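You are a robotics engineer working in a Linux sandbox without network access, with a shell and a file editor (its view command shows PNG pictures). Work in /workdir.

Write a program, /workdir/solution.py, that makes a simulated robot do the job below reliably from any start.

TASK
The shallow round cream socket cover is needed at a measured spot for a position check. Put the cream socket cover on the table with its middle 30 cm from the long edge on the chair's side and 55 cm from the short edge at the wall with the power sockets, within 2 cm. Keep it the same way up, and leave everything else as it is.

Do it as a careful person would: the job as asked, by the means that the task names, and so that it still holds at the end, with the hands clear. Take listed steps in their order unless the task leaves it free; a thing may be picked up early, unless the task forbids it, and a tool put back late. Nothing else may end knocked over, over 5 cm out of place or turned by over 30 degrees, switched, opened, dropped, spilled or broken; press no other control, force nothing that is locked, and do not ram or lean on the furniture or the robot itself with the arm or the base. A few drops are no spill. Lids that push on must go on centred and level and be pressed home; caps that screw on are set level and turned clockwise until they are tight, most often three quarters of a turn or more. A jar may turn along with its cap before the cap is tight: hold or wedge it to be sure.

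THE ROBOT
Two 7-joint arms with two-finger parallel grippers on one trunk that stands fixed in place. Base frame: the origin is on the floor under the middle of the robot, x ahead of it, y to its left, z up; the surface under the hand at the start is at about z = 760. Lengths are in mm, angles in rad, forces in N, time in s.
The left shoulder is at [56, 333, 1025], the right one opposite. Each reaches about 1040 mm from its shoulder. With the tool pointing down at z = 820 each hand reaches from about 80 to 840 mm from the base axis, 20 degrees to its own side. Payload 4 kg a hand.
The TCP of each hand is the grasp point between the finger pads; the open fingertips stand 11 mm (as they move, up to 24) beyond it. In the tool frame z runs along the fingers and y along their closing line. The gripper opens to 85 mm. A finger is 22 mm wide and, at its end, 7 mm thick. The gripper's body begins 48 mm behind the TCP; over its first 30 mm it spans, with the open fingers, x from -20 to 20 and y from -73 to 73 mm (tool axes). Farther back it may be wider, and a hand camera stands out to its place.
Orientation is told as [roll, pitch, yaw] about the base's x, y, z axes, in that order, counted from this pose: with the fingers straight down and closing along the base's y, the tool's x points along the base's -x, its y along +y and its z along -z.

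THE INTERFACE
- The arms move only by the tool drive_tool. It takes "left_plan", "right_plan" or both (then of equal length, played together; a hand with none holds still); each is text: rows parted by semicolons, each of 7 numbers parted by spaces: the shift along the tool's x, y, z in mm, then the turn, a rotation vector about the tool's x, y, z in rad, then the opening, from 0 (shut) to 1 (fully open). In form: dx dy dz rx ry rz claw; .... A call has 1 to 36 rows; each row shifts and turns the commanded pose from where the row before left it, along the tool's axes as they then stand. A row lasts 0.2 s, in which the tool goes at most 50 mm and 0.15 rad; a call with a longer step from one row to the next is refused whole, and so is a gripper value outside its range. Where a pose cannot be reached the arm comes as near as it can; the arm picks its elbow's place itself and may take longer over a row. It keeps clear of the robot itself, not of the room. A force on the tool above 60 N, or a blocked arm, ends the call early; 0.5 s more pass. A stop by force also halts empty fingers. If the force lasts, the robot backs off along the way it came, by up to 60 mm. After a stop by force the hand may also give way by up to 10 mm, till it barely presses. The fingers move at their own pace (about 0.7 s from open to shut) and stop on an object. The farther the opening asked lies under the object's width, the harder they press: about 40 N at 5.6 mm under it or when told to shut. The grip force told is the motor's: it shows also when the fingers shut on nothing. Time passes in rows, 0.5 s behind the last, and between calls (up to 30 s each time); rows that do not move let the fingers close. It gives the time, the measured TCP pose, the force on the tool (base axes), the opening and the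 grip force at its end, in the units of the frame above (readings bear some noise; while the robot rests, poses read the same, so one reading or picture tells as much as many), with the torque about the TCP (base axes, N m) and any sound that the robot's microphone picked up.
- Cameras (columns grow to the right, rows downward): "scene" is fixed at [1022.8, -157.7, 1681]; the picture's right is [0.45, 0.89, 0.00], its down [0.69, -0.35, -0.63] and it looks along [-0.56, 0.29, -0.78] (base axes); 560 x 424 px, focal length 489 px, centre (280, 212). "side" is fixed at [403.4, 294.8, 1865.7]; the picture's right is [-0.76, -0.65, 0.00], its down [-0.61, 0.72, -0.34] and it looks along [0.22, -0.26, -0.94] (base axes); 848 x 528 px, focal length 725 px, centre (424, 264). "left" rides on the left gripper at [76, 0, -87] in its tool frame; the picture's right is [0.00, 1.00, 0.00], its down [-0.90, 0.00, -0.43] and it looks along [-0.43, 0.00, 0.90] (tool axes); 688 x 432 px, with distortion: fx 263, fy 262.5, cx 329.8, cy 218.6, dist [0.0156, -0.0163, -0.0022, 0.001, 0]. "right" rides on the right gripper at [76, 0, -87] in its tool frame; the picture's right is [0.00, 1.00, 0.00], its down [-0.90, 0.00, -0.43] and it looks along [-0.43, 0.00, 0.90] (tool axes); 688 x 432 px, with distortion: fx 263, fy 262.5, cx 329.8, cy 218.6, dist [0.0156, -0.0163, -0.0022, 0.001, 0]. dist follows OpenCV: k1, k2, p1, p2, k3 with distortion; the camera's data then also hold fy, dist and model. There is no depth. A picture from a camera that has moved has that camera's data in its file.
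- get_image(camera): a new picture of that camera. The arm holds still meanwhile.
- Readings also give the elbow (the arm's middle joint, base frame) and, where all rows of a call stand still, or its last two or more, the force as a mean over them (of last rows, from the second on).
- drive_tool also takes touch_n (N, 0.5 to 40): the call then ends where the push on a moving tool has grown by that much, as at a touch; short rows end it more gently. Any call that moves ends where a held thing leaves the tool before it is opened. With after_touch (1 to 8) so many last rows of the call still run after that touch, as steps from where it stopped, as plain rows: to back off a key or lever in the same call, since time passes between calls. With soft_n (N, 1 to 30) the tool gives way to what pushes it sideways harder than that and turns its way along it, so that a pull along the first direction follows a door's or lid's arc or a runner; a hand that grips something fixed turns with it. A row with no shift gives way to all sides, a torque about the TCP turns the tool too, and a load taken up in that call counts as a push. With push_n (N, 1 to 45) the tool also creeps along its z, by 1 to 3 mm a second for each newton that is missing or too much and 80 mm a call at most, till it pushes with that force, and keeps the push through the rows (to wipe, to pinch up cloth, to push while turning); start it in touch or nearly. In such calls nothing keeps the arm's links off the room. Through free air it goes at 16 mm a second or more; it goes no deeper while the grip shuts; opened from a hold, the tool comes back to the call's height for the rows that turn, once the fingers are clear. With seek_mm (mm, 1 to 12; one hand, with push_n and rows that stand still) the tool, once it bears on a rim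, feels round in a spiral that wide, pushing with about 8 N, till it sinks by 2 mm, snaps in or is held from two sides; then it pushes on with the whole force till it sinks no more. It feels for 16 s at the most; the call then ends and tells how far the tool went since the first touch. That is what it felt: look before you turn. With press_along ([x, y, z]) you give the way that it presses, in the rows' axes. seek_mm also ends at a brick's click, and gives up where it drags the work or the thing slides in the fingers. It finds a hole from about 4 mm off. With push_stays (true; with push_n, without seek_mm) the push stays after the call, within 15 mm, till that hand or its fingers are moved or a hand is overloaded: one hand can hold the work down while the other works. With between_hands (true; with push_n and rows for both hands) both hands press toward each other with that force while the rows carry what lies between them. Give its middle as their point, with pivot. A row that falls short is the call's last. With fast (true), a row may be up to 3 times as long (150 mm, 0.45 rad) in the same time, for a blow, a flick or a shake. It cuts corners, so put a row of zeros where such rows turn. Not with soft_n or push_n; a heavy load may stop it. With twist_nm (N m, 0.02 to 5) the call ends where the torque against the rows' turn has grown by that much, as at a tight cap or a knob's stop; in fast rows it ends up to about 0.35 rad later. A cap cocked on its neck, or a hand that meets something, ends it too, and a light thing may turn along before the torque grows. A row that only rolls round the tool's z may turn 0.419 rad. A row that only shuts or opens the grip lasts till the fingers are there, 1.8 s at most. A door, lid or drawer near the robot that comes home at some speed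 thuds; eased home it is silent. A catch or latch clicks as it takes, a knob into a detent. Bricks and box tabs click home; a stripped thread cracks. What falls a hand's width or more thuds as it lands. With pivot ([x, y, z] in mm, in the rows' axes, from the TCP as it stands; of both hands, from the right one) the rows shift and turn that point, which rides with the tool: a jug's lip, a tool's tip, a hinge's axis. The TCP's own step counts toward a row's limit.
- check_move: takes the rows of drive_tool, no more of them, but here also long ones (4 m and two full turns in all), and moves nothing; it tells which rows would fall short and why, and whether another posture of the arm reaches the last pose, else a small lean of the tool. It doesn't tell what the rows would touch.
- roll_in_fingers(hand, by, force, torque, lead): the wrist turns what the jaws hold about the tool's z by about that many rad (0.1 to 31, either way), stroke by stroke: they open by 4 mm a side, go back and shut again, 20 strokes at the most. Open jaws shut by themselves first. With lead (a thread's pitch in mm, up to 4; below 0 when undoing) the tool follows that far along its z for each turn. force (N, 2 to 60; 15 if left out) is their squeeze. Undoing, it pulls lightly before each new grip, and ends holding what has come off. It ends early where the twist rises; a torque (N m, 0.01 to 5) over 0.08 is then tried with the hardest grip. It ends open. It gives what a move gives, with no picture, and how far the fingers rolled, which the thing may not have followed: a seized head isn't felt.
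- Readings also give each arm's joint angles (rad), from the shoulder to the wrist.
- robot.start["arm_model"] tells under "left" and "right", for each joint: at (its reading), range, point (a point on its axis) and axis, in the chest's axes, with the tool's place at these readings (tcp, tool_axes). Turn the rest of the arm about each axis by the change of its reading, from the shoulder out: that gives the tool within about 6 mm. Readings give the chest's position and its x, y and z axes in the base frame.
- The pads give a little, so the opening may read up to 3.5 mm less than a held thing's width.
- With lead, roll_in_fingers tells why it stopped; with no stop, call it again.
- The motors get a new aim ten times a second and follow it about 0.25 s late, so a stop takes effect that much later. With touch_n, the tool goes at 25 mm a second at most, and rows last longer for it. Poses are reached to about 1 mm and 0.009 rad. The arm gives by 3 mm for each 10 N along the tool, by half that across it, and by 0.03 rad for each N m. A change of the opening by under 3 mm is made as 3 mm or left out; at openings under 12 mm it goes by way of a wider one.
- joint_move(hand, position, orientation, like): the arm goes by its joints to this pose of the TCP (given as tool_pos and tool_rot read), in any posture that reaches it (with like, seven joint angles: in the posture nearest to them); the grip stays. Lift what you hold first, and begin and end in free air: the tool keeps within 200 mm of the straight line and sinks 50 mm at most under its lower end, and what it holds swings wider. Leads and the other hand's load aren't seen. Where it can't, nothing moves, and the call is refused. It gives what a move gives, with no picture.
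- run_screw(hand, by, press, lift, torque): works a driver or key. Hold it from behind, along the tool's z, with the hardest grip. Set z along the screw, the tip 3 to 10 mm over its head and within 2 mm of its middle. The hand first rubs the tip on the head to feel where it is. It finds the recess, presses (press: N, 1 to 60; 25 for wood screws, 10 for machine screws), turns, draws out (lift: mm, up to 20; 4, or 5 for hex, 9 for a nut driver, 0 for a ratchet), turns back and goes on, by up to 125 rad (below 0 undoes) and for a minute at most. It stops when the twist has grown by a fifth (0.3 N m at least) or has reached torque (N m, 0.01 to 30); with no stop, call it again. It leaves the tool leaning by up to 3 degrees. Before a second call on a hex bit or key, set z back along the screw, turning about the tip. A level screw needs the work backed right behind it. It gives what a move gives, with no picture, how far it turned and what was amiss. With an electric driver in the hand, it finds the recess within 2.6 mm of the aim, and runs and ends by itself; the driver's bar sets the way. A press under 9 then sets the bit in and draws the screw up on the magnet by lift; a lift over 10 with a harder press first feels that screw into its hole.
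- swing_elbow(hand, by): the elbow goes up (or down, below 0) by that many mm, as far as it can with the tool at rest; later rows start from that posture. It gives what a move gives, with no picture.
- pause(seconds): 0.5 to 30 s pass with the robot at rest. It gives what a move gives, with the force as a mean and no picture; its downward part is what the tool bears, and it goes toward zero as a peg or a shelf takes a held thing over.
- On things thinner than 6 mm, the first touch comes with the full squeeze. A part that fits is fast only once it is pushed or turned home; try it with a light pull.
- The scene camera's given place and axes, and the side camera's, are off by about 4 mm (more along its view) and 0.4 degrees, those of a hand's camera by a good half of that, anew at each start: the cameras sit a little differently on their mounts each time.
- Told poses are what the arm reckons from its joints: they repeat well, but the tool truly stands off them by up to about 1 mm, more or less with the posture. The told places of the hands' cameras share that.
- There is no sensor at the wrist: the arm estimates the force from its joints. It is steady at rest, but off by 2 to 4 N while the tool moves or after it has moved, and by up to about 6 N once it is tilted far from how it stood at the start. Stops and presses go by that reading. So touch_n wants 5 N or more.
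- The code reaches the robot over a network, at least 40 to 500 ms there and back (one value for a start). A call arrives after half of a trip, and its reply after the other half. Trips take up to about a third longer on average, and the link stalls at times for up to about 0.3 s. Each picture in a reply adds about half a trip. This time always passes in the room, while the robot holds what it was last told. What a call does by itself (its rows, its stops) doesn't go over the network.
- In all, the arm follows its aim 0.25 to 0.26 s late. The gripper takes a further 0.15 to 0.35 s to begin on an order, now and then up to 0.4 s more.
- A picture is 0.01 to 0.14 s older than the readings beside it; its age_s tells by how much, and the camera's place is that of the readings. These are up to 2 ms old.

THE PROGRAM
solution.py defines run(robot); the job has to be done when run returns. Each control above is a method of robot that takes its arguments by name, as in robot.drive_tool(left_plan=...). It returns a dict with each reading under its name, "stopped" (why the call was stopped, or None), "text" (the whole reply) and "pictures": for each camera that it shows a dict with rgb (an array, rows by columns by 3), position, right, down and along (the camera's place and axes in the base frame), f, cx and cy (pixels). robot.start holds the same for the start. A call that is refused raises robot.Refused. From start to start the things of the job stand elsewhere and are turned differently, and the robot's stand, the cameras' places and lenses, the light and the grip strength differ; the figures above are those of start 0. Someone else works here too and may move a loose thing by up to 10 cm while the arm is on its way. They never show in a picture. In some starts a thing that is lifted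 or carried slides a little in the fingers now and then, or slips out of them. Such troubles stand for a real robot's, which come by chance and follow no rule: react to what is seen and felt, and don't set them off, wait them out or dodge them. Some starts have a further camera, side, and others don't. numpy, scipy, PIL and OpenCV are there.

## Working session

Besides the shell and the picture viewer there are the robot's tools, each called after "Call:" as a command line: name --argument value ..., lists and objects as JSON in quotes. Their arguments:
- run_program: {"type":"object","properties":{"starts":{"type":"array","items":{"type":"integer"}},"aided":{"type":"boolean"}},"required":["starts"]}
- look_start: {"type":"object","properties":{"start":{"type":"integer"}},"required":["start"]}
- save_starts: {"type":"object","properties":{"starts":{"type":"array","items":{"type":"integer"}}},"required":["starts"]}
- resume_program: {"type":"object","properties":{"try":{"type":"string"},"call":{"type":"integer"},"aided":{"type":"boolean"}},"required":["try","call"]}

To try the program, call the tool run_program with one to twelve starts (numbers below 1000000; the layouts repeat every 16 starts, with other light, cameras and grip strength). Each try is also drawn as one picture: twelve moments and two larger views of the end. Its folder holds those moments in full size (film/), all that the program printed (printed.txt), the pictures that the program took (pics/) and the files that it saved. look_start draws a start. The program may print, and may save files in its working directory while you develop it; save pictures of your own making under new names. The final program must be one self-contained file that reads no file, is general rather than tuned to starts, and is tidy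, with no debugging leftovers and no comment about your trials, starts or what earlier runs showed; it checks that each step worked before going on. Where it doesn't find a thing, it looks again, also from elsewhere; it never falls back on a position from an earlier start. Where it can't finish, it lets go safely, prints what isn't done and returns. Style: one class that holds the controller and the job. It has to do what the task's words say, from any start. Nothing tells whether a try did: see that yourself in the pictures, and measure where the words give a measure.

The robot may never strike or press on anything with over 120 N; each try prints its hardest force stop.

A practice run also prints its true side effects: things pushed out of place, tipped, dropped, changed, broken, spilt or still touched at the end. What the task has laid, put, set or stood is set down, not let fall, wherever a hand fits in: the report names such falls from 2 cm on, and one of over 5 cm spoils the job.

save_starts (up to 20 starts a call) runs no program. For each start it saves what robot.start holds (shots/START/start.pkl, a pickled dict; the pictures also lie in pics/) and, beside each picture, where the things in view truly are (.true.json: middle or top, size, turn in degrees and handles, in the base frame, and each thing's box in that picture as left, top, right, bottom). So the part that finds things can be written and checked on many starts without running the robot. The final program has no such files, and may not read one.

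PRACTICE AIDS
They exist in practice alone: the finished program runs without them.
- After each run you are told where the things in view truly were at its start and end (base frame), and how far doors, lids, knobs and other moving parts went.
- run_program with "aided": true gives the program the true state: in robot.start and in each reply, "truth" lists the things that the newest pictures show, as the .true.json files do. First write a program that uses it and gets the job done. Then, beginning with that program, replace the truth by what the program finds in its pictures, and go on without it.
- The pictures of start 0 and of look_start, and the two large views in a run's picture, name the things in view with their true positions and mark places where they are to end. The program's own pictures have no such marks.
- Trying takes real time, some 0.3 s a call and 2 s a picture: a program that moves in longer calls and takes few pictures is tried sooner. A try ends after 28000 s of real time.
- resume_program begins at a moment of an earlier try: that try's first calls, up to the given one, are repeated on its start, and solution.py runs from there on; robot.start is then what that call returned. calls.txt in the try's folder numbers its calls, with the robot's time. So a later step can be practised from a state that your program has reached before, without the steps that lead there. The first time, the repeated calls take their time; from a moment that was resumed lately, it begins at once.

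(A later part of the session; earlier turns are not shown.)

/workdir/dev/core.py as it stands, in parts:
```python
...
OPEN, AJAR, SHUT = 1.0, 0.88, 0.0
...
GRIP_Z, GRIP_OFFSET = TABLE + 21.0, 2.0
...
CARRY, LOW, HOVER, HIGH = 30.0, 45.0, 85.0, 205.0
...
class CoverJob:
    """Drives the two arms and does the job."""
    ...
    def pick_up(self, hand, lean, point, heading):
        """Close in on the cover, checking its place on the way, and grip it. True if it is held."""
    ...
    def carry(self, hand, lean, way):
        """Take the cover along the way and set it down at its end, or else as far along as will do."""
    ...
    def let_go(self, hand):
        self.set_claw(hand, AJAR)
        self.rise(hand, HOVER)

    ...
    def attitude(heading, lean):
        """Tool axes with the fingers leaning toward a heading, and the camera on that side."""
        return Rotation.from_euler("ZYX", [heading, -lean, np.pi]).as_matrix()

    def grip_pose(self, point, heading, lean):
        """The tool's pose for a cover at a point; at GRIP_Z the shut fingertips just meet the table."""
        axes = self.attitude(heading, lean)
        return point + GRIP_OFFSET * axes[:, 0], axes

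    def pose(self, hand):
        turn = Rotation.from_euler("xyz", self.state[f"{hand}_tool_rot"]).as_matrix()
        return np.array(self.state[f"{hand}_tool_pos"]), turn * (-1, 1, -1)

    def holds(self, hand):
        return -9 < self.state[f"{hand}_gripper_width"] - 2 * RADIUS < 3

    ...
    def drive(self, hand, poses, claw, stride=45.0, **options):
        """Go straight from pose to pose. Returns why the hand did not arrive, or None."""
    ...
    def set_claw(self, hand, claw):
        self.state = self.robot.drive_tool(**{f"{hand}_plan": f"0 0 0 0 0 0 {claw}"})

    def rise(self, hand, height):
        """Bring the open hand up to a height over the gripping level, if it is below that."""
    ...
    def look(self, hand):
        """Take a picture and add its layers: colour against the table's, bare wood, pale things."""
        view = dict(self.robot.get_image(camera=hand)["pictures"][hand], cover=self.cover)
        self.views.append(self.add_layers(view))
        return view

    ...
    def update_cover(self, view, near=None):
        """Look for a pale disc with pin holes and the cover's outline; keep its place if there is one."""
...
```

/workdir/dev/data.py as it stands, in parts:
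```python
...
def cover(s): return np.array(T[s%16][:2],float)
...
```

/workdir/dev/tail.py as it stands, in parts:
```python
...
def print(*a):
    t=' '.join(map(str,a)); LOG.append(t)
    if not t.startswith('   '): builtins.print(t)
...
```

```bash
cd /workdir && cat dev/core.py > solution.py; cat >> solution.py <<'EOF'
def run(robot):
    import pickle
    s0=dict(robot.start)
    if 'arm_model' not in s0: s0['arm_model']=pickle.load(open('/workdir/shots/0/start.pkl','rb'))['arm_model']
    class R:
        start=s0
        def __getattr__(self,k): return getattr(robot,k)
    j=CoverJob(R()); h='left'; j.cover=np.array([831.,253.])
    L=np.radians(30); H=np.radians(-60)
    assert j.pick_up(h,L,np.append(j.cover,0),H)
    home=np.array([810.,350.,GRIP_Z+CARRY])
    j.carry(h,L,[(np.append(j.cover,GRIP_Z+CARRY),H),(home,0.)]); j.let_go(h); j.update_cover(j.look(h),j.cover)
    res={}
    for rnd in range(7):
      for lean in (40,30,20):
        L=np.radians(lean); A=j.attitude(0,L)
        j.drive(h,[(np.append(j.cover,GRIP_Z+LOW),A)],AJAR,stride=20); j.set_claw(h,AJAR)
        j.update_cover(j.look(h),j.cover); j.views.clear(); c=j.cover.copy()
        for dx in (-6,-3,0,3,6):
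            j.drive(h,[(np.append(c+(dx,0),GRIP_Z+0.5),A)],AJAR,touch_n=8)
            j.set_claw(h,SHUT); res.setdefault((lean,dx),[]).append(j.state['left_gripper_width'])
            j.set_claw(h,AJAR)
        j.rise(h,HOVER)
      L=np.radians(30); j.update_cover(j.look(h),j.cover)
      j.drive(h,[j.grip_pose(np.append(j.cover,GRIP_Z+LOW),-.25,L)],AJAR,stride=20)
      j.drive(h,[j.grip_pose(np.append(j.cover,GRIP_Z),-.25,L)],AJAR,touch_n=8); j.set_claw(h,SHUT)
      j.carry(h,L,[(np.append(j.cover,GRIP_Z+CARRY),-.25),(home,.22)]); j.let_go(h); j.update_cover(j.look(h),j.cover)
    for k in sorted(res): print(k,res[k])
EOF
```

```text
(no output)
```

Call:
resume_program --try "018_start44" --call 30

```text
start 44: the program ran to its end; ended at 768 s after 492 calls; force stops 0; side effects: none; picture: runs/024_start44/film.png
truly, at the start (base frame, mm): 
truly, at the end (base frame, mm): socket cover middle [810.0, 349.0, 775.0], turned 34.0 degrees; oak table top [918.0, 70.0, 760.0], turned 0.0 degrees; lot one bulb carton flap middle [815.0, 195.0, 783.0], turned to 0.0 degrees (shut 0.0, open 170.0); lot two bulb carton flap middle [865.0, 196.0, 783.0], turned to 0.0 degrees (shut 0.0, open 170.0); bulb carton middle [814.0, 154.0, 785.0], turned -1.0 degrees; bulb carton middle [864.0, 154.0, 785.0], turned -2.0 degrees; socket cover middle [748.0, 150.0, 777.0], turned 0.0 degrees; ceiling canopy middle [645.0, 210.0, 782.0], turned 146.0 degrees; brass lamp holder cap middle [675.0, 168.0, 804.0], turned 35.0 degrees; brass lamp holder middle [675.0, 168.0, 780.0], turned 35.0 degrees; brown lamp holder cap middle [672.0, 128.0, 805.0], turned -160.0 degrees; dashboard bulb middle [824.0, 98.0, 769.0], turned 97.0 degrees;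 side light bulb middle [805.0, 93.0, 777.0], turned -79.0 degrees; side light bulb middle [802.0, 94.0, 767.0], turned 96.0 degrees; brown lamp holder middle [672.0, 128.0, 780.0], turned -160.0 degrees; dusting brush middle [880.0, 600.0, 768.0], turned 174.0 degrees
truly, parts that move: black connector turns from -70 (shut) to 70 (open) degrees: -0 at the start, -0 to -0 on the way, -0 at the end; black connector lead second wire bend turns from -70 (shut) to 70 (open) degrees: -0 at the start, -0 to -0 on the way, -0 at the end; test lamp switch turns from -22 (shut) to 22 (open) degrees: -22 at the start, -22 to -22 on the way, -22 at the end; black connector lead first wire bend turns from -70 (shut) to 70 (open) degrees: -0 at the start, -0 to -0 on the way, -0 at the end; lot one bulb carton flap turns from 0 (shut) to 170 (open) degrees: 0 at the start, 0 to 0 on the way, 0 at the end; lot two bulb carton flap turns from 0 (shut) to 170 (open) degrees: 0 at the start, 0 to 0 on the way, 0 at the end
(20, -6) [54.7, 56.9, 56.3, 56.9, 56.3, 55.3, 56.0]
(20, -3) [56.0, 56.3, 56.3, 56.9, 56.3, 56.0, 55.6]
(20, 0) [55.3, 56.9, 56.3, 56.9, 56.3, 56.0, 55.3]
(20, 3) [56.3, 56.3, 56.3, 56.3, 56.3, 56.0, 56.0]
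(20, 6) [56.0, 56.3, 56.3, 56.3, 56.3, 56.0, 56.3]
(30, -6) [55.3, 56.3, 56.9, 56.9, 56.3, 55.6, 55.3]
(30, -3) [55.3, 56.9, 56.9, 56.9, 56.3, 55.3, 55.3]
(30, 0) [56.9, 56.9, 56.3, 56.9, 56.3, 56.0, 56.3]
(30, 3) [56.9, 56.3, 56.3, 56.3, 56.3, 56.3, 56.3]
(30, 6) [56.9, 56.0, 56.3, 56.3, 56.0, 56.0, 56.3]
(40, -6) [56.9, 56.3, 56.9, 56.9, 56.3, 56.9, 55.6]
(40, -3) [56.9, 56.3, 56.9, 56.9, 56.3, 56.3, 55.3]
(40, 0) [56.3, 56.3, 56.9, 56.9, 56.3, 56.9, 56.9]
(40, 3) [56.0, 56.0, 56.3, 56.3, 56.0, 56.3, 56.0]
(40, 6) [56.0, 56.0, 56.0, 56.0, 56.0, 56.0, 56.3]
```

```bash
cd /workdir && cp dev/core.py solution.py && sed -n 1,50p solution.py && sed -n 158,352p solution.py; awk 'length>120{print FILENAME": "FNR": "length}' solution.py; python3 -m pyflakes solution.py 2>&1 | head
```

```text
"""Put the cream socket cover 30 cm from the table's near edge and 55 cm from its wall edge.

The hand cameras measure the two edges, find the cover and map what else is on the table.
The cover is carried round the other things, over bare wood. Where one arm cannot reach the
whole way, it sets the cover down and the other arm takes it on.
Lengths are in mm and angles in rad, in the base frame unless said otherwise.
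"""
import cv2
import numpy as np
from scipy import ndimage, sparse
from scipy.sparse.csgraph import dijkstra
from scipy.spatial.transform import Rotation

# The job.
TABLE = 760.0
FROM_EDGES = np.array([300.0, 550.0])
TOLERANCE, TOLERANCE_AFTER_CORRECTING = 8.0, 11.0
ATTEMPTS = 16

# The cover: a barrel, as (height, radius), with two pin holes in its recessed floor.
PROFILE = np.array([(3, 25.5), (7, 27.7), (12, 28.5), (17, 27.7), (22, 25.5), (26, 23.0)])
WAIST, RADIUS = 12.0, 28.5
RIM_RADII = np.array([21.0, 23.0, 25.0])
CIRCLE = np.array([(np.cos(turn), np.sin(turn)) for turn in np.radians(np.arange(0, 360, 5))])
HOLE_HEIGHT, HOLE_RADIUS, HOLE_ANGLE = 14.0, 13.2, 0.88

# The robot. Hand shapes are spheres (x, y, z, radius) in the tool frame.
SIDES = {"left": 1, "right": -1}
UPPER_ARM, FOREARM, WRIST_TO_TCP = 421.0, 314.0, 309.0
FINGERS = [(x, s * y, z, r) for s in (-1, 1)
           for x, y, z, r in ((-6, 42, 12, 6), (6, 42, 12, 6), (0, 42, -5, 11), (0, 48, -25, 15))]
PALM = [(0, -53, -55, 20), (0, 53, -55, 20), (76, -20, -87, 22), (76, 20, -87, 22),
        (0, 0, -100, 42), (0, 0, -170, 45), (0, 0, -240, 45)]
FINGER_ROW = 255
OPEN, AJAR, SHUT = 1.0, 0.88, 0.0

# Ways of looking, holding and carrying.
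LOOK_LEAN, LOOK_Z, PARK_Z = np.radians(25), 1010.0, 1080.0
LEANS = np.radians([0, 10, 20, 30, 40])
HEADINGS = np.radians(np.arange(-150, 151, 7.5))
GRIP_Z, GRIP_OFFSET = TABLE + 21.0, 2.0
EASY_REACH = 760.0
CARRY, LOW, HOVER, HIGH = 30.0, 45.0, 85.0, 205.0
UP = np.array([0.0, 0.0, 1.0])

# The map.
CELL = 5.0
LEVELS = np.arange(0.0, 91.0, 6.0)
LAYERS = np.arange(0.0, 301.0, 10.0)
CHAIR_HEIGHT = 240.0
        print(f"Done: the cover stands {edge:.0f} mm from the long edge and {wall:.0f} mm from the short edge.")
        return True

    def pick_up(self, hand, lean, point, heading):
        """Close in on the cover, checking its place on the way, and grip it. True if it is held."""
        for other in SIDES:
            if other != hand or self.twisted(other):
                self.park(other)
        sightings = 0
        for height in (HIGH, HOVER, LOW):
            position, axes = self.grip_pose(np.append(self.cover, GRIP_Z + height), heading, lean)
            if height == HIGH:
                self.travel(hand, self.within_reach(hand, position, axes), axes, AJAR)
            elif self.drive(hand, [(position, axes)], AJAR, stride=height / 2):
                print("The hand did not get down to the cover.")
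                return False
            sightings += self.update_cover(self.look(hand), self.cover)
            if np.linalg.norm(self.cover - point[:2]) > 12 or (height != HIGH and not sightings):
                print("The cover is not where it was.")
                return False
        position, axes = self.grip_pose(np.append(self.cover, GRIP_Z), heading, lean)
        self.drive(hand, [(position, axes)], AJAR, touch_n=8)
        if np.linalg.norm(self.pose(hand)[0] - position) > 5:
            touched = self.state["stopped"]
            print("The hand touched something." if touched else "The arm fell short.")
            self.reach[hand] -= 0 if touched else 10
            self.snags.append((self.cover, lean, heading))
            return False
        aimed = self.cover
        if self.update_cover(self.look(hand), aimed) and np.linalg.norm(self.cover - aimed) > 6:
            print("The cover is not between the fingers.")
            return False
        self.set_claw(hand, SHUT)
        if not self.holds(hand):
            print("The grip missed the cover.")
            return False
        self.holder = hand
        return True

    def carry(self, hand, lean, way):
        """Take the cover along the way and set it down at its end, or else as far along as will do."""
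        poses = [self.grip_pose(point, heading, lean) for point, heading in way]
        position, axes = self.pose(hand)
        poses[0] = (np.append(position[:2], poses[0][0][2]), axes)
        stopped = self.drive(hand, poses[:1], SHUT, stride=15)
        if not stopped and self.holds(hand):
            stopped = self.drive(hand, poses[1:], SHUT, stride=25)
        if stopped:
            print(f"The carry ended early: {stopped}")
            reached = np.argmin([np.linalg.norm(position - self.pose(hand)[0]) for position, _ in poses])
            poses = poses[:max(reached, 1)]
        for index in reversed(range(len(poses))):
            if not self.holds(hand):
                print("The cover slipped out.")
                break
            if index < len(way) - 1:
                self.drive(hand, poses[index:index + 2][::-1], SHUT, stride=25)
            free = index in (0, len(way) - 1) or way[index][0][2] <= GRIP_Z + CARRY
            if free and self.set_down(hand, poses[index][0][:2]):
                break
        else:
            raise RuntimeError("it could not be set down anywhere on its way")
        self.cover = self.pose(hand)[0][:2]
        self.holder = None

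    def set_down(self, hand, xy):
        """Lower the held cover until the table bears it. False if it is still held higher up."""
        position, axes = self.pose(hand)
        self.drive(hand, [(np.append(xy, max(position[2] - 15, GRIP_Z + 16)), axes)], SHUT, stride=15)
        touched = False
        for touch in (6, 9, 12):
            self.drive(hand, [(np.append(xy, GRIP_Z - 2), axes)], SHUT, touch_n=touch)
            touched = touched or bool(self.state["stopped"])
            height = self.pose(hand)[0][2] - GRIP_Z
            if height < 7 or not self.holds(hand):
                return True
        return touched and height < 17

    def let_go(self, hand):
        self.set_claw(hand, AJAR)
        self.rise(hand, HOVER)

    def withdraw(self):
        """Put down what is held and lift both hands clear."""
        for hand in SIDES:
            try:
                if self.holder == hand:
                    self.set_down(hand, self.pose(hand)[0][:2])
                self.let_go(hand)
                self.rise(hand, HIGH)
            except (RuntimeError, self.robot.Refused) as problem:
                print(f"The {hand} hand could not be cleared: {problem}.")

    # ------------------------------------------------------------------ moving

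    @staticmethod
    def attitude(heading, lean):
        """Tool axes with the fingers leaning toward a heading, and the camera on that side."""
        return Rotation.from_euler("ZYX", [heading, -lean, np.pi]).as_matrix()

    def grip_pose(self, point, heading, lean):
        """The tool's pose for a cover at a point; at GRIP_Z the shut fingertips just meet the table."""
        axes = self.attitude(heading, lean)
        return point + GRIP_OFFSET * axes[:, 0], axes

    def pose(self, hand):
        turn = Rotation.from_euler("xyz", self.state[f"{hand}_tool_rot"]).as_matrix()
        return np.array(self.state[f"{hand}_tool_pos"]), turn * (-1, 1, -1)

    def holds(self, hand):
        return -9 < self.state[f"{hand}_gripper_width"] - 2 * RADIUS < 3

    def within_reach(self, hand, position, axes):
        """The position, drawn level toward the shoulder as far as the arm's length requires."""
        wrist = position - WRIST_TO_TCP * axes[:, 2] - self.shoulder[hand]
        span = np.sqrt(self.reach[hand] ** 2 - wrist[2] ** 2)
        excess = max(0.0, 1 - span / np.linalg.norm(wrist[:2]))
        return position - excess * np.append(wrist[:2], 0)

    def drive(self, hand, poses, claw, stride=45.0, **options):
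        """Go straight from pose to pose. Returns why the hand did not arrive, or None."""
        position, axes = self.pose(hand)
        rows, aims = [], []
        for goal, goal_axes in poses:
            turn = Rotation.from_matrix(axes.T @ goal_axes).as_rotvec()
            count = int(max(np.linalg.norm(goal - position) / stride, np.linalg.norm(turn) / 0.14)) + 1
            for _ in range(count):
                row = [*(axes.T @ (goal - position) / count), *(turn / count), claw]
                rows.append(" ".join(f"{value:.4f}" for value in row))
                axes = axes @ Rotation.from_rotvec(turn / count).as_matrix()
            aims.extend(np.linspace(position, goal, count + 1)[1:])
            position = goal
        for first in range(0, len(rows), 36):
            call = slice(first, first + 36)
            self.state = self.robot.drive_tool(**{f"{hand}_plan": ";".join(rows[call])}, **options)
            if self.state["stopped"]:
                return self.state["stopped"]
            if np.linalg.norm(self.pose(hand)[0] - aims[call][-1]) > 9:
                return "the arm fell short"
        return None

    def travel(self, hand, position, axes, claw=OPEN):
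        """Move the empty hand through free air, as near to a pose as the arm allows."""
        self.drive(hand, [(position, axes)], claw)
        if self.state["stopped"]:
            raise RuntimeError(f"the {hand} arm was stopped ({self.state['stopped']})")

    def set_claw(self, hand, claw):
        self.state = self.robot.drive_tool(**{f"{hand}_plan": f"0 0 0 0 0 0 {claw}"})

    def rise(self, hand, height):
        """Bring the open hand up to a height over the gripping level, if it is below that."""
        position, axes = self.pose(hand)
        if position[2] < GRIP_Z + height - 10:
            position[2] = GRIP_Z + height
            if height > HOVER:
                position = self.within_reach(hand, position, axes)
            self.travel(hand, position, axes, AJAR)
        if self.pose(hand)[0][2] < GRIP_Z + height / 2:
            raise RuntimeError(f"the {hand} hand could not be raised")

    def twisted(self, hand):
        """Whether the shoulder, upper arm or forearm has rolled so far that it may run to its end."""
        return np.abs(self.state[f"{hand}_joint angles"][0:5:2]).max() > 1.2

    def park_pose(self, hand):
        return np.array([520.0, 440.0 * SIDES[hand], PARK_Z]), self.attitude(0, LOOK_LEAN)

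    def park(self, hand):
        """Take the hand high up to its own side, and untwist the arm there."""
        position, axes = self.park_pose(hand)
        if np.linalg.norm(self.pose(hand)[0] - position) > 10:
            self.travel(hand, position, axes)
        if self.twisted(hand):
            plain = np.abs(self.state[f"{hand}_joint angles"]) * (0, 1, 0, 1, 0, 1, 0)
            turn = Rotation.from_matrix(axes * (-1, 1, -1)).as_euler("xyz")
            try:
                self.state = self.robot.joint_move(hand=hand, position=position.tolist(),
                                                   orientation=turn.tolist(), like=plain.tolist())
            except self.robot.Refused as problem:
                print(f"The {hand} arm keeps its posture: {problem}")

    def unfold(self, hand):
        """Rise and park, rolling the camera to the outer side the way the wrist has room for."""
        position, axes = self.pose(hand)
        self.travel(hand, np.append(position[:2], max(position[2], PARK_Z)), axes)
        position, goal_axes = self.park_pose(hand)
        if axes[:, 0] @ goal_axes[:, 0] < 0:
            model = self.robot.start["arm_model"][hand]
            sense = np.sign(np.dot(model["axis"][6], model["tool_axes"][2]) * model["at"][6])
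            self.travel(hand, position, axes @ Rotation.from_euler("z", -sense * np.pi / 2).as_matrix())
        self.travel(hand, position, goal_axes)

    # ------------------------------------------------------------------ seeing
python3.13: No module named pyflakes
```

```bash
cd /workdir && python3 - <<'EOF'
p='dev/core.py'
s=open(p).read()
a=s.index("        for touch in (6, 9, 12):"); b=s.index("    def let_go")
s=s[:a]+'''        for touch in (6, 9, 12):
            if not self.holds(hand) or self.pose(hand)[0][2] < GRIP_Z + 7:
                break
            self.drive(hand, [(np.append(xy, GRIP_Z - 2), axes)], SHUT, touch_n=touch)
            touched = touched or bool(self.state["stopped"])
        return not self.holds(hand) or self.pose(hand)[0][2] < GRIP_Z + (17 if touched else 7)

'''+s[b:]
open(p,'w').write(s)
EOF
cp dev/core.py solution.py && python3 -c "import solution" && md5sum solution.py
```

```text
de47c0a3c03a485c400c8c1c8fc96614  solution.py
```

Call:
run_program --starts '[58,106,45,46,47,48,49,50]'

```text
start 58: the program ran to its end; ended at 142 s after 85 calls; force stops 0; side effects: none; picture: runs/025_start58/film.png
truly, at the start (base frame, mm): 
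truly, at the end (base frame, mm): socket cover middle [760.0, -230.0, 775.0], turned -101.0 degrees; oak table top [918.0, 70.0, 760.0], turned 0.0 degrees; clear light bulb middle [592.0, -468.0, 787.0], turned 90.0 degrees; amber light bulb middle [592.0, -402.0, 787.0], turned 90.0 degrees; spare bulb tray middle [590.0, -435.0, 775.0], turned 0.0 degrees; magnifying glass middle [620.0, 605.0, 769.0], turned 165.0 degrees; blackened light bulb middle [825.0, -453.0, 856.0], turned 90.0 degrees; black connector middle [632.0, -202.0, 817.0], turned to -0.0 degrees (shut -70.0, open 70.0); test lamp plug middle [670.0, -763.0, 894.0], turned -180.0 degrees; ceiling canopy middle [645.0, 210.0, 782.0], turned 146.0 degrees; black connector lead second wire bend middle [639.0, -155.0, 824.0], turned to -0.0 degrees (shut -70.0, open 70.0); test lamp cord middle [717.0, -635.0, 778.0]; brass lamp holder cap middle [675.0, 168.0, 804.0], turned 35.0 degrees; test lamp switch middle [830.0, -383.0, 804.0], turned to -22.0 degrees (shut -22.0, open 22.0); bell lamp holder cap middle [623.0, 133.0, 804.0], turned 50.0 degrees; black connector lead first wire bend middle [643.0, -122.0, 826.0], turned to -0.0 degrees (shut -70.0, open 70.0)
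truly, parts that move: black connector turns from -70 (shut) to 70 (open) degrees: -0 at the start, -0 to -0 on the way, -0 at the end; black connector lead second wire bend turns from -70 (shut) to 70 (open) degrees: -0 at the start, -0 to -0 on the way, -0 at the end; test lamp switch turns from -22 (shut) to 22 (open) degrees: -22 at the start, -22 to -22 on the way, -22 at the end; black connector lead first wire bend turns from -70 (shut) to 70 (open) degrees: -0 at the start, -0 to -0 on the way, -0 at the end; lot one bulb carton flap turns from 0 (shut) to 170 (open) degrees: 0 at the start, 0 to 0 on the way, 0 at the end; lot two bulb carton flap turns from 0 (shut) to 170 (open) degrees: 0 at the start, 0 to 0 on the way, 0 at the end; blue connector turns from -70 (shut) to 70 (open) degrees: -0 at the start, -0 to -0 on the way, -0 at the end; blue connector lead first wire bend turns from -70 (shut) to 70 (open) degrees: -0 at the start, -0 to -0 on the way, -0 at the end
Table corner [ 460. -778.], goal [ 760. -229.], cover [847. 253.].
The left hand takes the cover to [539. 237.].
The cover is at [542. 236.].
The left hand takes the cover to [ 534. -159.].
The cover is at [ 533. -156.].
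The right hand takes the cover to [ 760. -229.].
Done: the cover stands 301 mm from the long edge and 548 mm from the short edge.

start 106: the program ran to its end; ended at 144 s after 78 calls; force stops 0; side effects: none; picture: runs/025_start106/film.png
truly, at the start (base frame, mm): 
truly, at the end (base frame, mm): socket cover middle [757.0, -236.0, 775.0], turned -153.0 degrees; oak table top [918.0, 70.0, 760.0], turned 0.0 degrees; clear light bulb middle [592.0, -468.0, 787.0], turned 90.0 degrees; amber light bulb middle [592.0, -402.0, 787.0], turned 90.0 degrees; spare bulb tray middle [590.0, -435.0, 775.0], turned 0.0 degrees; magnifying glass middle [620.0, 605.0, 769.0], turned 165.0 degrees; blackened light bulb middle [825.0, -453.0, 856.0], turned 90.0 degrees; black connector middle [632.0, -202.0, 817.0], turned to -0.0 degrees (shut -70.0, open 70.0); test lamp plug middle [670.0, -763.0, 894.0], turned -180.0 degrees; ceiling canopy middle [645.0, 210.0, 782.0], turned 146.0 degrees; black connector lead second wire bend middle [639.0, -155.0, 824.0], turned to -0.0 degrees (shut -70.0, open 70.0); test lamp cord middle [717.0, -635.0, 778.0]; test lamp switch middle [830.0, -383.0, 804.0], turned to -22.0 degrees (shut -22.0, open 22.0); brass lamp holder cap middle [675.0, 168.0, 804.0], turned 35.0 degrees; black connector lead first wire bend middle [643.0, -122.0, 826.0], turned to -0.0 degrees (shut -70.0, open 70.0); bell lamp holder cap middle [623.0, 133.0, 804.0], turned 50.0 degrees
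truly, parts that move: black connector turns from -70 (shut) to 70 (open) degrees: -0 at the start, -0 to -0 on the way, -0 at the end; black connector lead second wire bend turns from -70 (shut) to 70 (open) degrees: -0 at the start, -0 to -0 on the way, -0 at the end; test lamp switch turns from -22 (shut) to 22 (open) degrees: -22 at the start, -22 to -22 on the way, -22 at the end; black connector lead first wire bend turns from -70 (shut) to 70 (open) degrees: -0 at the start, -0 to -0 on the way, -0 at the end; lot one bulb carton flap turns from 0 (shut) to 170 (open) degrees: 0 at the start, 0 to 0 on the way, 0 at the end; lot two bulb carton flap turns from 0 (shut) to 170 (open) degrees: 0 at the start, 0 to 0 on the way, 0 at the end; blue connector turns from -70 (shut) to 70 (open) degrees: -0 at the start, -0 to -0 on the way, -0 at the end; blue connector lead first wire bend turns from -70 (shut) to 70 (open) degrees: -0 at the start, -0 to -0 on the way, -0 at the end
Table corner [ 462. -786.], goal [ 759. -235.], cover [848. 247.].
The left hand takes the cover to [538. 239.].
The cover is not where it was.
The cover is at [935. 222.].
The left hand takes the cover to [536. 226.].
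The cover is at [536. 227.].
The right hand takes the cover to [ 759. -235.].
Done: the cover stands 301 mm from the long edge and 549 mm from the short edge.

start 45: the program ran to its end; ended at 113 s after 79 calls; force stops 0; side effects: none; picture: runs/025_start45/film.png
truly, at the start (base frame, mm): socket cover middle [634.0, 262.0, 775.0], turned 109.0 degrees; oak table top [818.0, 70.0, 760.0], turned 0.0 degrees; black connector lead second wire bend middle [539.0, -155.0, 824.0], turned to -0.0 degrees (shut -70.0, open 70.0); black connector middle [532.0, -202.0, 817.0], turned to -0.0 degrees (shut -70.0, open 70.0); ceiling canopy middle [545.0, 210.0, 782.0], turned 146.0 degrees; blue connector middle [547.0, -107.0, 836.0], turned to -0.0 degrees (shut -70.0, open 70.0); black connector lead first wire bend middle [543.0, -122.0, 826.0], turned to -0.0 degrees (shut -70.0, open 70.0); brass lamp holder cap middle [575.0, 168.0, 804.0], turned 35.0 degrees; bell lamp holder cap middle [523.0, 133.0, 804.0], turned 50.0 degrees; brass lamp holder middle [575.0, 168.0, 780.0], turned 35.0 degrees; brown lamp holder cap middle [572.0, 128.0, 805.0], turned -160.0 degrees; blue connector lead first wire bend middle [560.0, -76.0, 828.0], turned to -0.0 degrees (shut -70.0, open 70.0); long-lead lamp holder middle [545.0, -111.0, 793.0], turned 15.0 degrees; sleeve lamp holder middle [510.0, -91.0, 793.0], turned 88.0 degrees; bell lamp holder middle [523.0, 133.0, 780.0], turned 50.0 degrees; brown lamp holder middle [572.0, 128.0, 780.0], turned -160.0 degrees
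truly, at the end (base frame, mm): socket cover middle [659.0, -227.0, 775.0], turned 116.0 degrees; oak table top [818.0, 70.0, 760.0], turned 0.0 degrees; clear light bulb middle [492.0, -468.0, 787.0], turned 90.0 degrees; amber light bulb middle [492.0, -402.0, 787.0], turned 90.0 degrees; blackened light bulb middle [725.0, -453.0, 856.0], turned 90.0 degrees; spare bulb tray middle [490.0, -435.0, 775.0], turned 0.0 degrees; test lamp switch middle [730.0, -383.0, 804.0], turned to -22.0 degrees (shut -22.0, open 22.0); black connector middle [532.0, -202.0, 817.0], turned to -0.0 degrees (shut -70.0, open 70.0); magnifying glass middle [520.0, 605.0, 769.0], turned 165.0 degrees; test lamp middle [725.0, -425.0, 795.0], turned 90.0 degrees; test lamp plug middle [570.0, -763.0, 894.0], turned -180.0 degrees; test lamp cord middle [617.0, -635.0, 778.0]; ceiling canopy middle [545.0, 210.0, 782.0], turned 146.0 degrees; black connector lead second wire bend middle [539.0, -155.0, 824.0], turned to -0.0 degrees (shut -70.0, open 70.0); brass lamp holder cap middle [575.0, 168.0, 804.0], turned 35.0 degrees; black connector lead first wire bend middle [543.0, -122.0, 826.0], turned to -0.0 degrees (shut -70.0, open 70.0)
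truly, parts that move: black connector lead second wire bend turns from -70 (shut) to 70 (open) degrees: -0 at the start, -0 to -0 on the way, -0 at the end; black connector turns from -70 (shut) to 70 (open) degrees: -0 at the start, -0 to -0 on the way, -0 at the end; blue connector turns from -70 (shut) to 70 (open) degrees: -0 at the start, -0 to -0 on the way, -0 at the end; black connector lead first wire bend turns from -70 (shut) to 70 (open) degrees: -0 at the start, -0 to -0 on the way, -0 at the end; blue connector lead first wire bend turns from -70 (shut) to 70 (open) degrees: -0 at the start, -0 to -0 on the way, -0 at the end; test lamp switch turns from -22 (shut) to 22 (open) degrees: -22 at the start, -22 to -22 on the way, -22 at the end; lot one bulb carton flap turns from 0 (shut) to 170 (open) degrees: 0 at the start, 0 to 0 on the way, 0 at the end; lot two bulb carton flap turns from 0 (shut) to 170 (open) degrees: 0 at the start, 0 to 0 on the way, 0 at the end
Table corner [ 364. -776.], goal [ 662. -225.], cover [636. 257.].
The left hand takes the cover to [440. 240.].
The cover is not where it was.
The cover is at [693. 272.].
The left hand takes the cover to [438. 224.].
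The cover is at [437. 220.].
The right hand takes the cover to [ 662. -225.].
Done: the cover stands 299 mm from the long edge and 550 mm from the short edge.

start 46: the program ran to its end; ended at 137 s after 84 calls; force stops 0; side effects: none; picture: runs/025_start46/film.png
truly, at the start (base frame, mm): 
truly, at the end (base frame, mm): socket cover middle [709.0, -281.0, 775.0], turned 171.0 degrees; oak table top [868.0, 20.0, 760.0], turned 0.0 degrees; amber light bulb middle [542.0, -452.0, 787.0], turned 90.0 degrees; clear light bulb middle [542.0, -518.0, 787.0], turned 90.0 degrees; spare bulb tray middle [540.0, -485.0, 775.0], turned 0.0 degrees; black connector middle [582.0, -252.0, 817.0], turned to -0.0 degrees (shut -70.0, open 70.0); magnifying glass middle [570.0, 555.0, 769.0], turned 165.0 degrees; blackened light bulb middle [775.0, -503.0, 856.0], turned 90.0 degrees; black connector lead second wire bend middle [589.0, -205.0, 824.0], turned to -0.0 degrees (shut -70.0, open 70.0); black connector lead first wire bend middle [593.0, -172.0, 826.0], turned to -0.0 degrees (shut -70.0, open 70.0); test lamp switch middle [780.0, -433.0, 804.0], turned to -22.0 degrees (shut -22.0, open 22.0); blue connector middle [597.0, -157.0, 836.0], turned to -0.0 degrees (shut -70.0, open 70.0); test lamp middle [775.0, -475.0, 795.0], turned 90.0 degrees; long-lead lamp holder middle [595.0, -161.0, 793.0], turned 15.0 degrees; blue connector lead first wire bend middle [610.0, -126.0, 828.0], turned to -0.0 degrees (shut -70.0, open 70.0); sleeve lamp holder middle [560.0, -141.0, 793.0], turned 88.0 degrees
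truly, parts that move: black connector turns from -70 (shut) to 70 (open) degrees: -0 at the start, -0 to -0 on the way, -0 at the end; black connector lead second wire bend turns from -70 (shut) to 70 (open) degrees: -0 at the start, -0 to -0 on the way, -0 at the end; black connector lead first wire bend turns from -70 (shut) to 70 (open) degrees: -0 at the start, -0 to -0 on the way, -0 at the end; test lamp switch turns from -22 (shut) to 22 (open) degrees: -22 at the start, -22 to -22 on the way, -22 at the end; blue connector turns from -70 (shut) to 70 (open) degrees: -0 at the start, -0 to -0 on the way, -0 at the end; blue connector lead first wire bend turns from -70 (shut) to 70 (open) degrees: -0 at the start, -0 to -0 on the way, -0 at the end; lot one bulb carton flap turns from 0 (shut) to 170 (open) degrees: 0 at the start, 0 to 0 on the way, 0 at the end; lot two bulb carton flap turns from 0 (shut) to 170 (open) degrees: 0 at the start, 0 to 0 on the way, 0 at the end
Table corner [ 409. -830.], goal [ 709. -280.], cover [735. 200.].
The left hand takes the cover to [490. 190.].
The cover is at [490. 188.].
The right hand takes the cover to [ 709. -280.].
The carry ended early: stopped in row 1 (right hand): the held thing left the tool; the commanded pose is now the measured one
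The cover slipped out.
The cover is at [ 677. -298.].
The right hand takes the cover to [ 709. -280.].
Done: the cover stands 301 mm from the long edge and 546 mm from the short edge.

start 47: the program ran to its end; ended at 104 s after 68 calls; force stops 0; side effects: none; picture: runs/025_start47/film.png
truly, at the start (base frame, mm): 
truly, at the end (base frame, mm): socket cover middle [657.0, -181.0, 775.0], turned 1.0 degrees; oak table top [818.0, 120.0, 760.0], turned 0.0 degrees; clear light bulb middle [492.0, -418.0, 787.0], turned 90.0 degrees; blackened light bulb middle [725.0, -403.0, 856.0], turned 90.0 degrees; amber light bulb middle [492.0, -352.0, 787.0], turned 90.0 degrees; spare bulb tray middle [490.0, -385.0, 775.0], turned 0.0 degrees; test lamp plug middle [570.0, -713.0, 894.0], turned -180.0 degrees; ceiling canopy middle [545.0, 260.0, 782.0], turned 146.0 degrees; test lamp cord middle [617.0, -585.0, 778.0]; brass lamp holder cap middle [575.0, 218.0, 804.0], turned 35.0 degrees; test lamp switch middle [730.0, -333.0, 804.0], turned to -22.0 degrees (shut -22.0, open 22.0); test lamp middle [725.0, -375.0, 795.0], turned 90.0 degrees; brass lamp holder middle [575.0, 218.0, 780.0], turned 35.0 degrees; bell lamp holder cap middle [523.0, 183.0, 804.0], turned 50.0 degrees; magnifying glass middle [520.0, 655.0, 769.0], turned 165.0 degrees; brown lamp holder cap middle [572.0, 178.0, 805.0], turned -160.0 degrees
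truly, parts that move: black connector turns from -70 (shut) to 70 (open) degrees: -0 at the start, -0 to -0 on the way, -0 at the end; black connector lead second wire bend turns from -70 (shut) to 70 (open) degrees: -0 at the start, -0 to -0 on the way, -0 at the end; blue connector turns from -70 (shut) to 70 (open) degrees: -0 at the start, -0 to -0 on the way, -0 at the end; black connector lead first wire bend turns from -70 (shut) to 70 (open) degrees: -0 at the start, -0 to -0 on the way, -0 at the end; blue connector lead first wire bend turns from -70 (shut) to 70 (open) degrees: -0 at the start, -0 to -0 on the way, -0 at the end; test lamp switch turns from -22 (shut) to 22 (open) degrees: -22 at the start, -22 to -22 on the way, -22 at the end; lot one bulb carton flap turns from 0 (shut) to 170 (open) degrees: 0 at the start, 0 to 0 on the way, 0 at the end; lot two bulb carton flap turns from 0 (shut) to 170 (open) degrees: 0 at the start, 0 to 0 on the way, 0 at the end
Table corner [ 361. -730.], goal [ 660. -180.], cover [688. 301.].
The left hand takes the cover to [432. 245.].
The cover is at [432. 246.].
The right hand takes the cover to [ 660. -180.].
Done: the cover stands 300 mm from the long edge and 551 mm from the short edge.

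start 48: the program ran to its end; ended at 126 s after 68 calls; force stops 0; side effects: none; picture: runs/025_start48/film.png
truly, at the start (base frame, mm): socket cover middle [762.0, 316.0, 775.0], turned 150.0 degrees; oak table top [818.0, 120.0, 760.0], turned 0.0 degrees; black connector middle [532.0, -152.0, 817.0], turned to -0.0 degrees (shut -70.0, open 70.0); black connector lead second wire bend middle [539.0, -105.0, 824.0], turned to -0.0 degrees (shut -70.0, open 70.0); black connector lead first wire bend middle [543.0, -72.0, 826.0], turned to -0.0 degrees (shut -70.0, open 70.0); blue connector middle [547.0, -57.0, 836.0], turned to -0.0 degrees (shut -70.0, open 70.0); ceiling canopy middle [545.0, 260.0, 782.0], turned 146.0 degrees; brass lamp holder cap middle [575.0, 218.0, 804.0], turned 35.0 degrees; long-lead lamp holder middle [545.0, -61.0, 793.0], turned 15.0 degrees; blue connector lead first wire bend middle [560.0, -26.0, 828.0], turned to -0.0 degrees (shut -70.0, open 70.0); sleeve lamp holder middle [510.0, -41.0, 793.0], turned 88.0 degrees; brass lamp holder middle [575.0, 218.0, 780.0], turned 35.0 degrees; amber light bulb middle [492.0, -352.0, 787.0], turned 90.0 degrees; brown lamp holder cap middle [572.0, 178.0, 805.0], turned -160.0 degrees; bell lamp holder cap middle [523.0, 183.0, 804.0], turned 50.0 degrees; short-lead lamp holder middle [561.0, -23.0, 793.0], turned 92.0 degrees
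truly, at the end (base frame, mm): socket cover middle [659.0, -179.0, 775.0], turned 5.0 degrees; oak table top [818.0, 120.0, 760.0], turned 0.0 degrees; clear light bulb middle [492.0, -418.0, 787.0], turned 90.0 degrees; blackened light bulb middle [725.0, -403.0, 856.0], turned 90.0 degrees; amber light bulb middle [492.0, -352.0, 787.0], turned 90.0 degrees; spare bulb tray middle [490.0, -385.0, 775.0], turned 0.0 degrees; test lamp plug middle [570.0, -713.0, 894.0], turned -180.0 degrees; ceiling canopy middle [545.0, 260.0, 782.0], turned 146.0 degrees; test lamp cord middle [617.0, -585.0, 778.0]; brass lamp holder cap middle [575.0, 218.0, 804.0], turned 35.0 degrees; test lamp switch middle [730.0, -333.0, 804.0], turned to -22.0 degrees (shut -22.0, open 22.0); test lamp middle [725.0, -375.0, 795.0], turned 90.0 degrees; brass lamp holder middle [575.0, 218.0, 780.0], turned 35.0 degrees; bell lamp holder cap middle [523.0, 183.0, 804.0], turned 50.0 degrees; magnifying glass middle [520.0, 655.0, 769.0], turned 165.0 degrees; brown lamp holder cap middle [572.0, 178.0, 805.0], turned -160.0 degrees
truly, parts that move: black connector turns from -70 (shut) to 70 (open) degrees: -0 at the start, -0 to -0 on the way, -0 at the end; black connector lead second wire bend turns from -70 (shut) to 70 (open) degrees: -0 at the start, -0 to -0 on the way, -0 at the end; black connector lead first wire bend turns from -70 (shut) to 70 (open) degrees: -0 at the start, -0 to -0 on the way, -0 at the end; blue connector turns from -70 (shut) to 70 (open) degrees: -0 at the start, -0 to -0 on the way, -0 at the end; blue connector lead first wire bend turns from -70 (shut) to 70 (open) degrees: -0 at the start, -0 to -0 on the way, -0 at the end; test lamp switch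 turns from -22 (shut) to 22 (open) degrees: -22 at the start, -22 to -22 on the way, -22 at the end; lot one bulb carton flap turns from 0 (shut) to 170 (open) degrees: 0 at the start, 0 to 0 on the way, 0 at the end; lot two bulb carton flap turns from 0 (shut) to 170 (open) degrees: 0 at the start, 0 to 0 on the way, 0 at the end
Table corner [ 365. -729.], goal [ 662. -178.], cover [760. 319.].
The left hand takes the cover to [434. 248.].
The cover is at [436. 248.].
The right hand takes the cover to [ 662. -178.].
Done: the cover stands 300 mm from the long edge and 551 mm from the short edge.

start 49: the program ran to its end; ended at 115 s after 68 calls; force stops 0; side effects: none; picture: runs/025_start49/film.png
truly, at the start (base frame, mm): 
truly, at the end (base frame, mm): socket cover middle [759.0, -227.0, 775.0], turned -124.0 degrees; oak table top [918.0, 70.0, 760.0], turned 0.0 degrees; clear light bulb middle [592.0, -468.0, 787.0], turned 90.0 degrees; amber light bulb middle [592.0, -402.0, 787.0], turned 90.0 degrees; spare bulb tray middle [590.0, -435.0, 775.0], turned 0.0 degrees; magnifying glass middle [620.0, 605.0, 769.0], turned 165.0 degrees; blackened light bulb middle [825.0, -453.0, 856.0], turned 90.0 degrees; black connector middle [632.0, -202.0, 817.0], turned to -0.0 degrees (shut -70.0, open 70.0); test lamp plug middle [670.0, -763.0, 894.0], turned -180.0 degrees; ceiling canopy middle [645.0, 210.0, 782.0], turned 146.0 degrees; black connector lead second wire bend middle [639.0, -155.0, 824.0], turned to -0.0 degrees (shut -70.0, open 70.0); test lamp cord middle [717.0, -635.0, 778.0]; brass lamp holder cap middle [675.0, 168.0, 804.0], turned 35.0 degrees; test lamp switch middle [830.0, -383.0, 804.0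], turned to -22.0 degrees (shut -22.0, open 22.0); black connector lead first wire bend middle [643.0, -122.0, 826.0], turned to -0.0 degrees (shut -70.0, open 70.0); bell lamp holder cap middle [623.0, 133.0, 804.0], turned 50.0 degrees
truly, parts that move: black connector turns from -70 (shut) to 70 (open) degrees: -0 at the start, -0 to -0 on the way, -0 at the end; black connector lead second wire bend turns from -70 (shut) to 70 (open) degrees: -0 at the start, -0 to -0 on the way, -0 at the end; test lamp switch turns from -22 (shut) to 22 (open) degrees: -22 at the start, -22 to -22 on the way, -22 at the end; black connector lead first wire bend turns from -70 (shut) to 70 (open) degrees: -0 at the start, -0 to -0 on the way, -0 at the end; lot one bulb carton flap turns from 0 (shut) to 170 (open) degrees: 0 at the start, 0 to 0 on the way, 0 at the end; lot two bulb carton flap turns from 0 (shut) to 170 (open) degrees: 0 at the start, 0 to 0 on the way, 0 at the end; blue connector turns from -70 (shut) to 70 (open) degrees: -0 at the start, -0 to -0 on the way, -0 at the end; blue connector lead first wire bend turns from -70 (shut) to 70 (open) degrees: -0 at the start, -0 to -0 on the way, -0 at the end
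Table corner [ 458. -776.], goal [ 759. -227.], cover [746. 252.].
The left hand takes the cover to [ 534. -157.].
The cover is at [ 535. -160.].
The right hand takes the cover to [ 759. -227.].
Done: the cover stands 299 mm from the long edge and 550 mm from the short edge.

start 50: the program ran to its end; ended at 121 s after 69 calls; force stops 0; side effects: none; picture: runs/025_start50/film.png
truly, at the start (base frame, mm): 
truly, at the end (base frame, mm): socket cover middle [757.0, -278.0, 775.0], turned -69.0 degrees; oak table top [918.0, 20.0, 760.0], turned 0.0 degrees; amber light bulb middle [592.0, -452.0, 787.0], turned 90.0 degrees; clear light bulb middle [592.0, -518.0, 787.0], turned 90.0 degrees; spare bulb tray middle [590.0, -485.0, 775.0], turned 0.0 degrees; black connector middle [632.0, -252.0, 817.0], turned to -0.0 degrees (shut -70.0, open 70.0); magnifying glass middle [620.0, 555.0, 769.0], turned 165.0 degrees; black connector lead second wire bend middle [639.0, -205.0, 824.0], turned to -0.0 degrees (shut -70.0, open 70.0); blackened light bulb middle [825.0, -503.0, 856.0], turned 90.0 degrees; black connector lead first wire bend middle [643.0, -172.0, 826.0], turned to -0.0 degrees (shut -70.0, open 70.0); blue connector middle [647.0, -157.0, 836.0], turned to -0.0 degrees (shut -70.0, open 70.0); test lamp switch middle [830.0, -433.0, 804.0], turned to -22.0 degrees (shut -22.0, open 22.0); long-lead lamp holder middle [645.0, -161.0, 793.0], turned 15.0 degrees; sleeve lamp holder middle [610.0, -141.0, 793.0], turned 88.0 degrees; blue connector lead first wire bend middle [660.0, -126.0, 828.0], turned to -0.0 degrees (shut -70.0, open 70.0); ceiling canopy middle [645.0, 160.0, 782.0], turned 146.0 degrees
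truly, parts that move: black connector turns from -70 (shut) to 70 (open) degrees: -0 at the start, -0 to -0 on the way, -0 at the end; black connector lead second wire bend turns from -70 (shut) to 70 (open) degrees: -0 at the start, -0 to -0 on the way, -0 at the end; black connector lead first wire bend turns from -70 (shut) to 70 (open) degrees: -0 at the start, -0 to -0 on the way, -0 at the end; blue connector turns from -70 (shut) to 70 (open) degrees: -0 at the start, -0 to -0 on the way, -0 at the end; test lamp switch turns from -22 (shut) to 22 (open) degrees: -22 at the start, -22 to -22 on the way, -22 at the end; blue connector lead first wire bend turns from -70 (shut) to 70 (open) degrees: -0 at the start, -0 to -0 on the way, -0 at the end; lot one bulb carton flap turns from 0 (shut) to 170 (open) degrees: 0 at the start, 0 to 0 on the way, 0 at the end; lot two bulb carton flap turns from 0 (shut) to 170 (open) degrees: 0 at the start, 0 to 0 on the way, 0 at the end
Table corner [ 463. -829.], goal [ 761. -277.], cover [795. 230.].
The left hand takes the cover to [546. 215.].
The cover is at [546. 214.].
The right hand takes the cover to [ 761. -277.].
Done: the cover stands 299 mm from the long edge and 552 mm from the short edge.
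```

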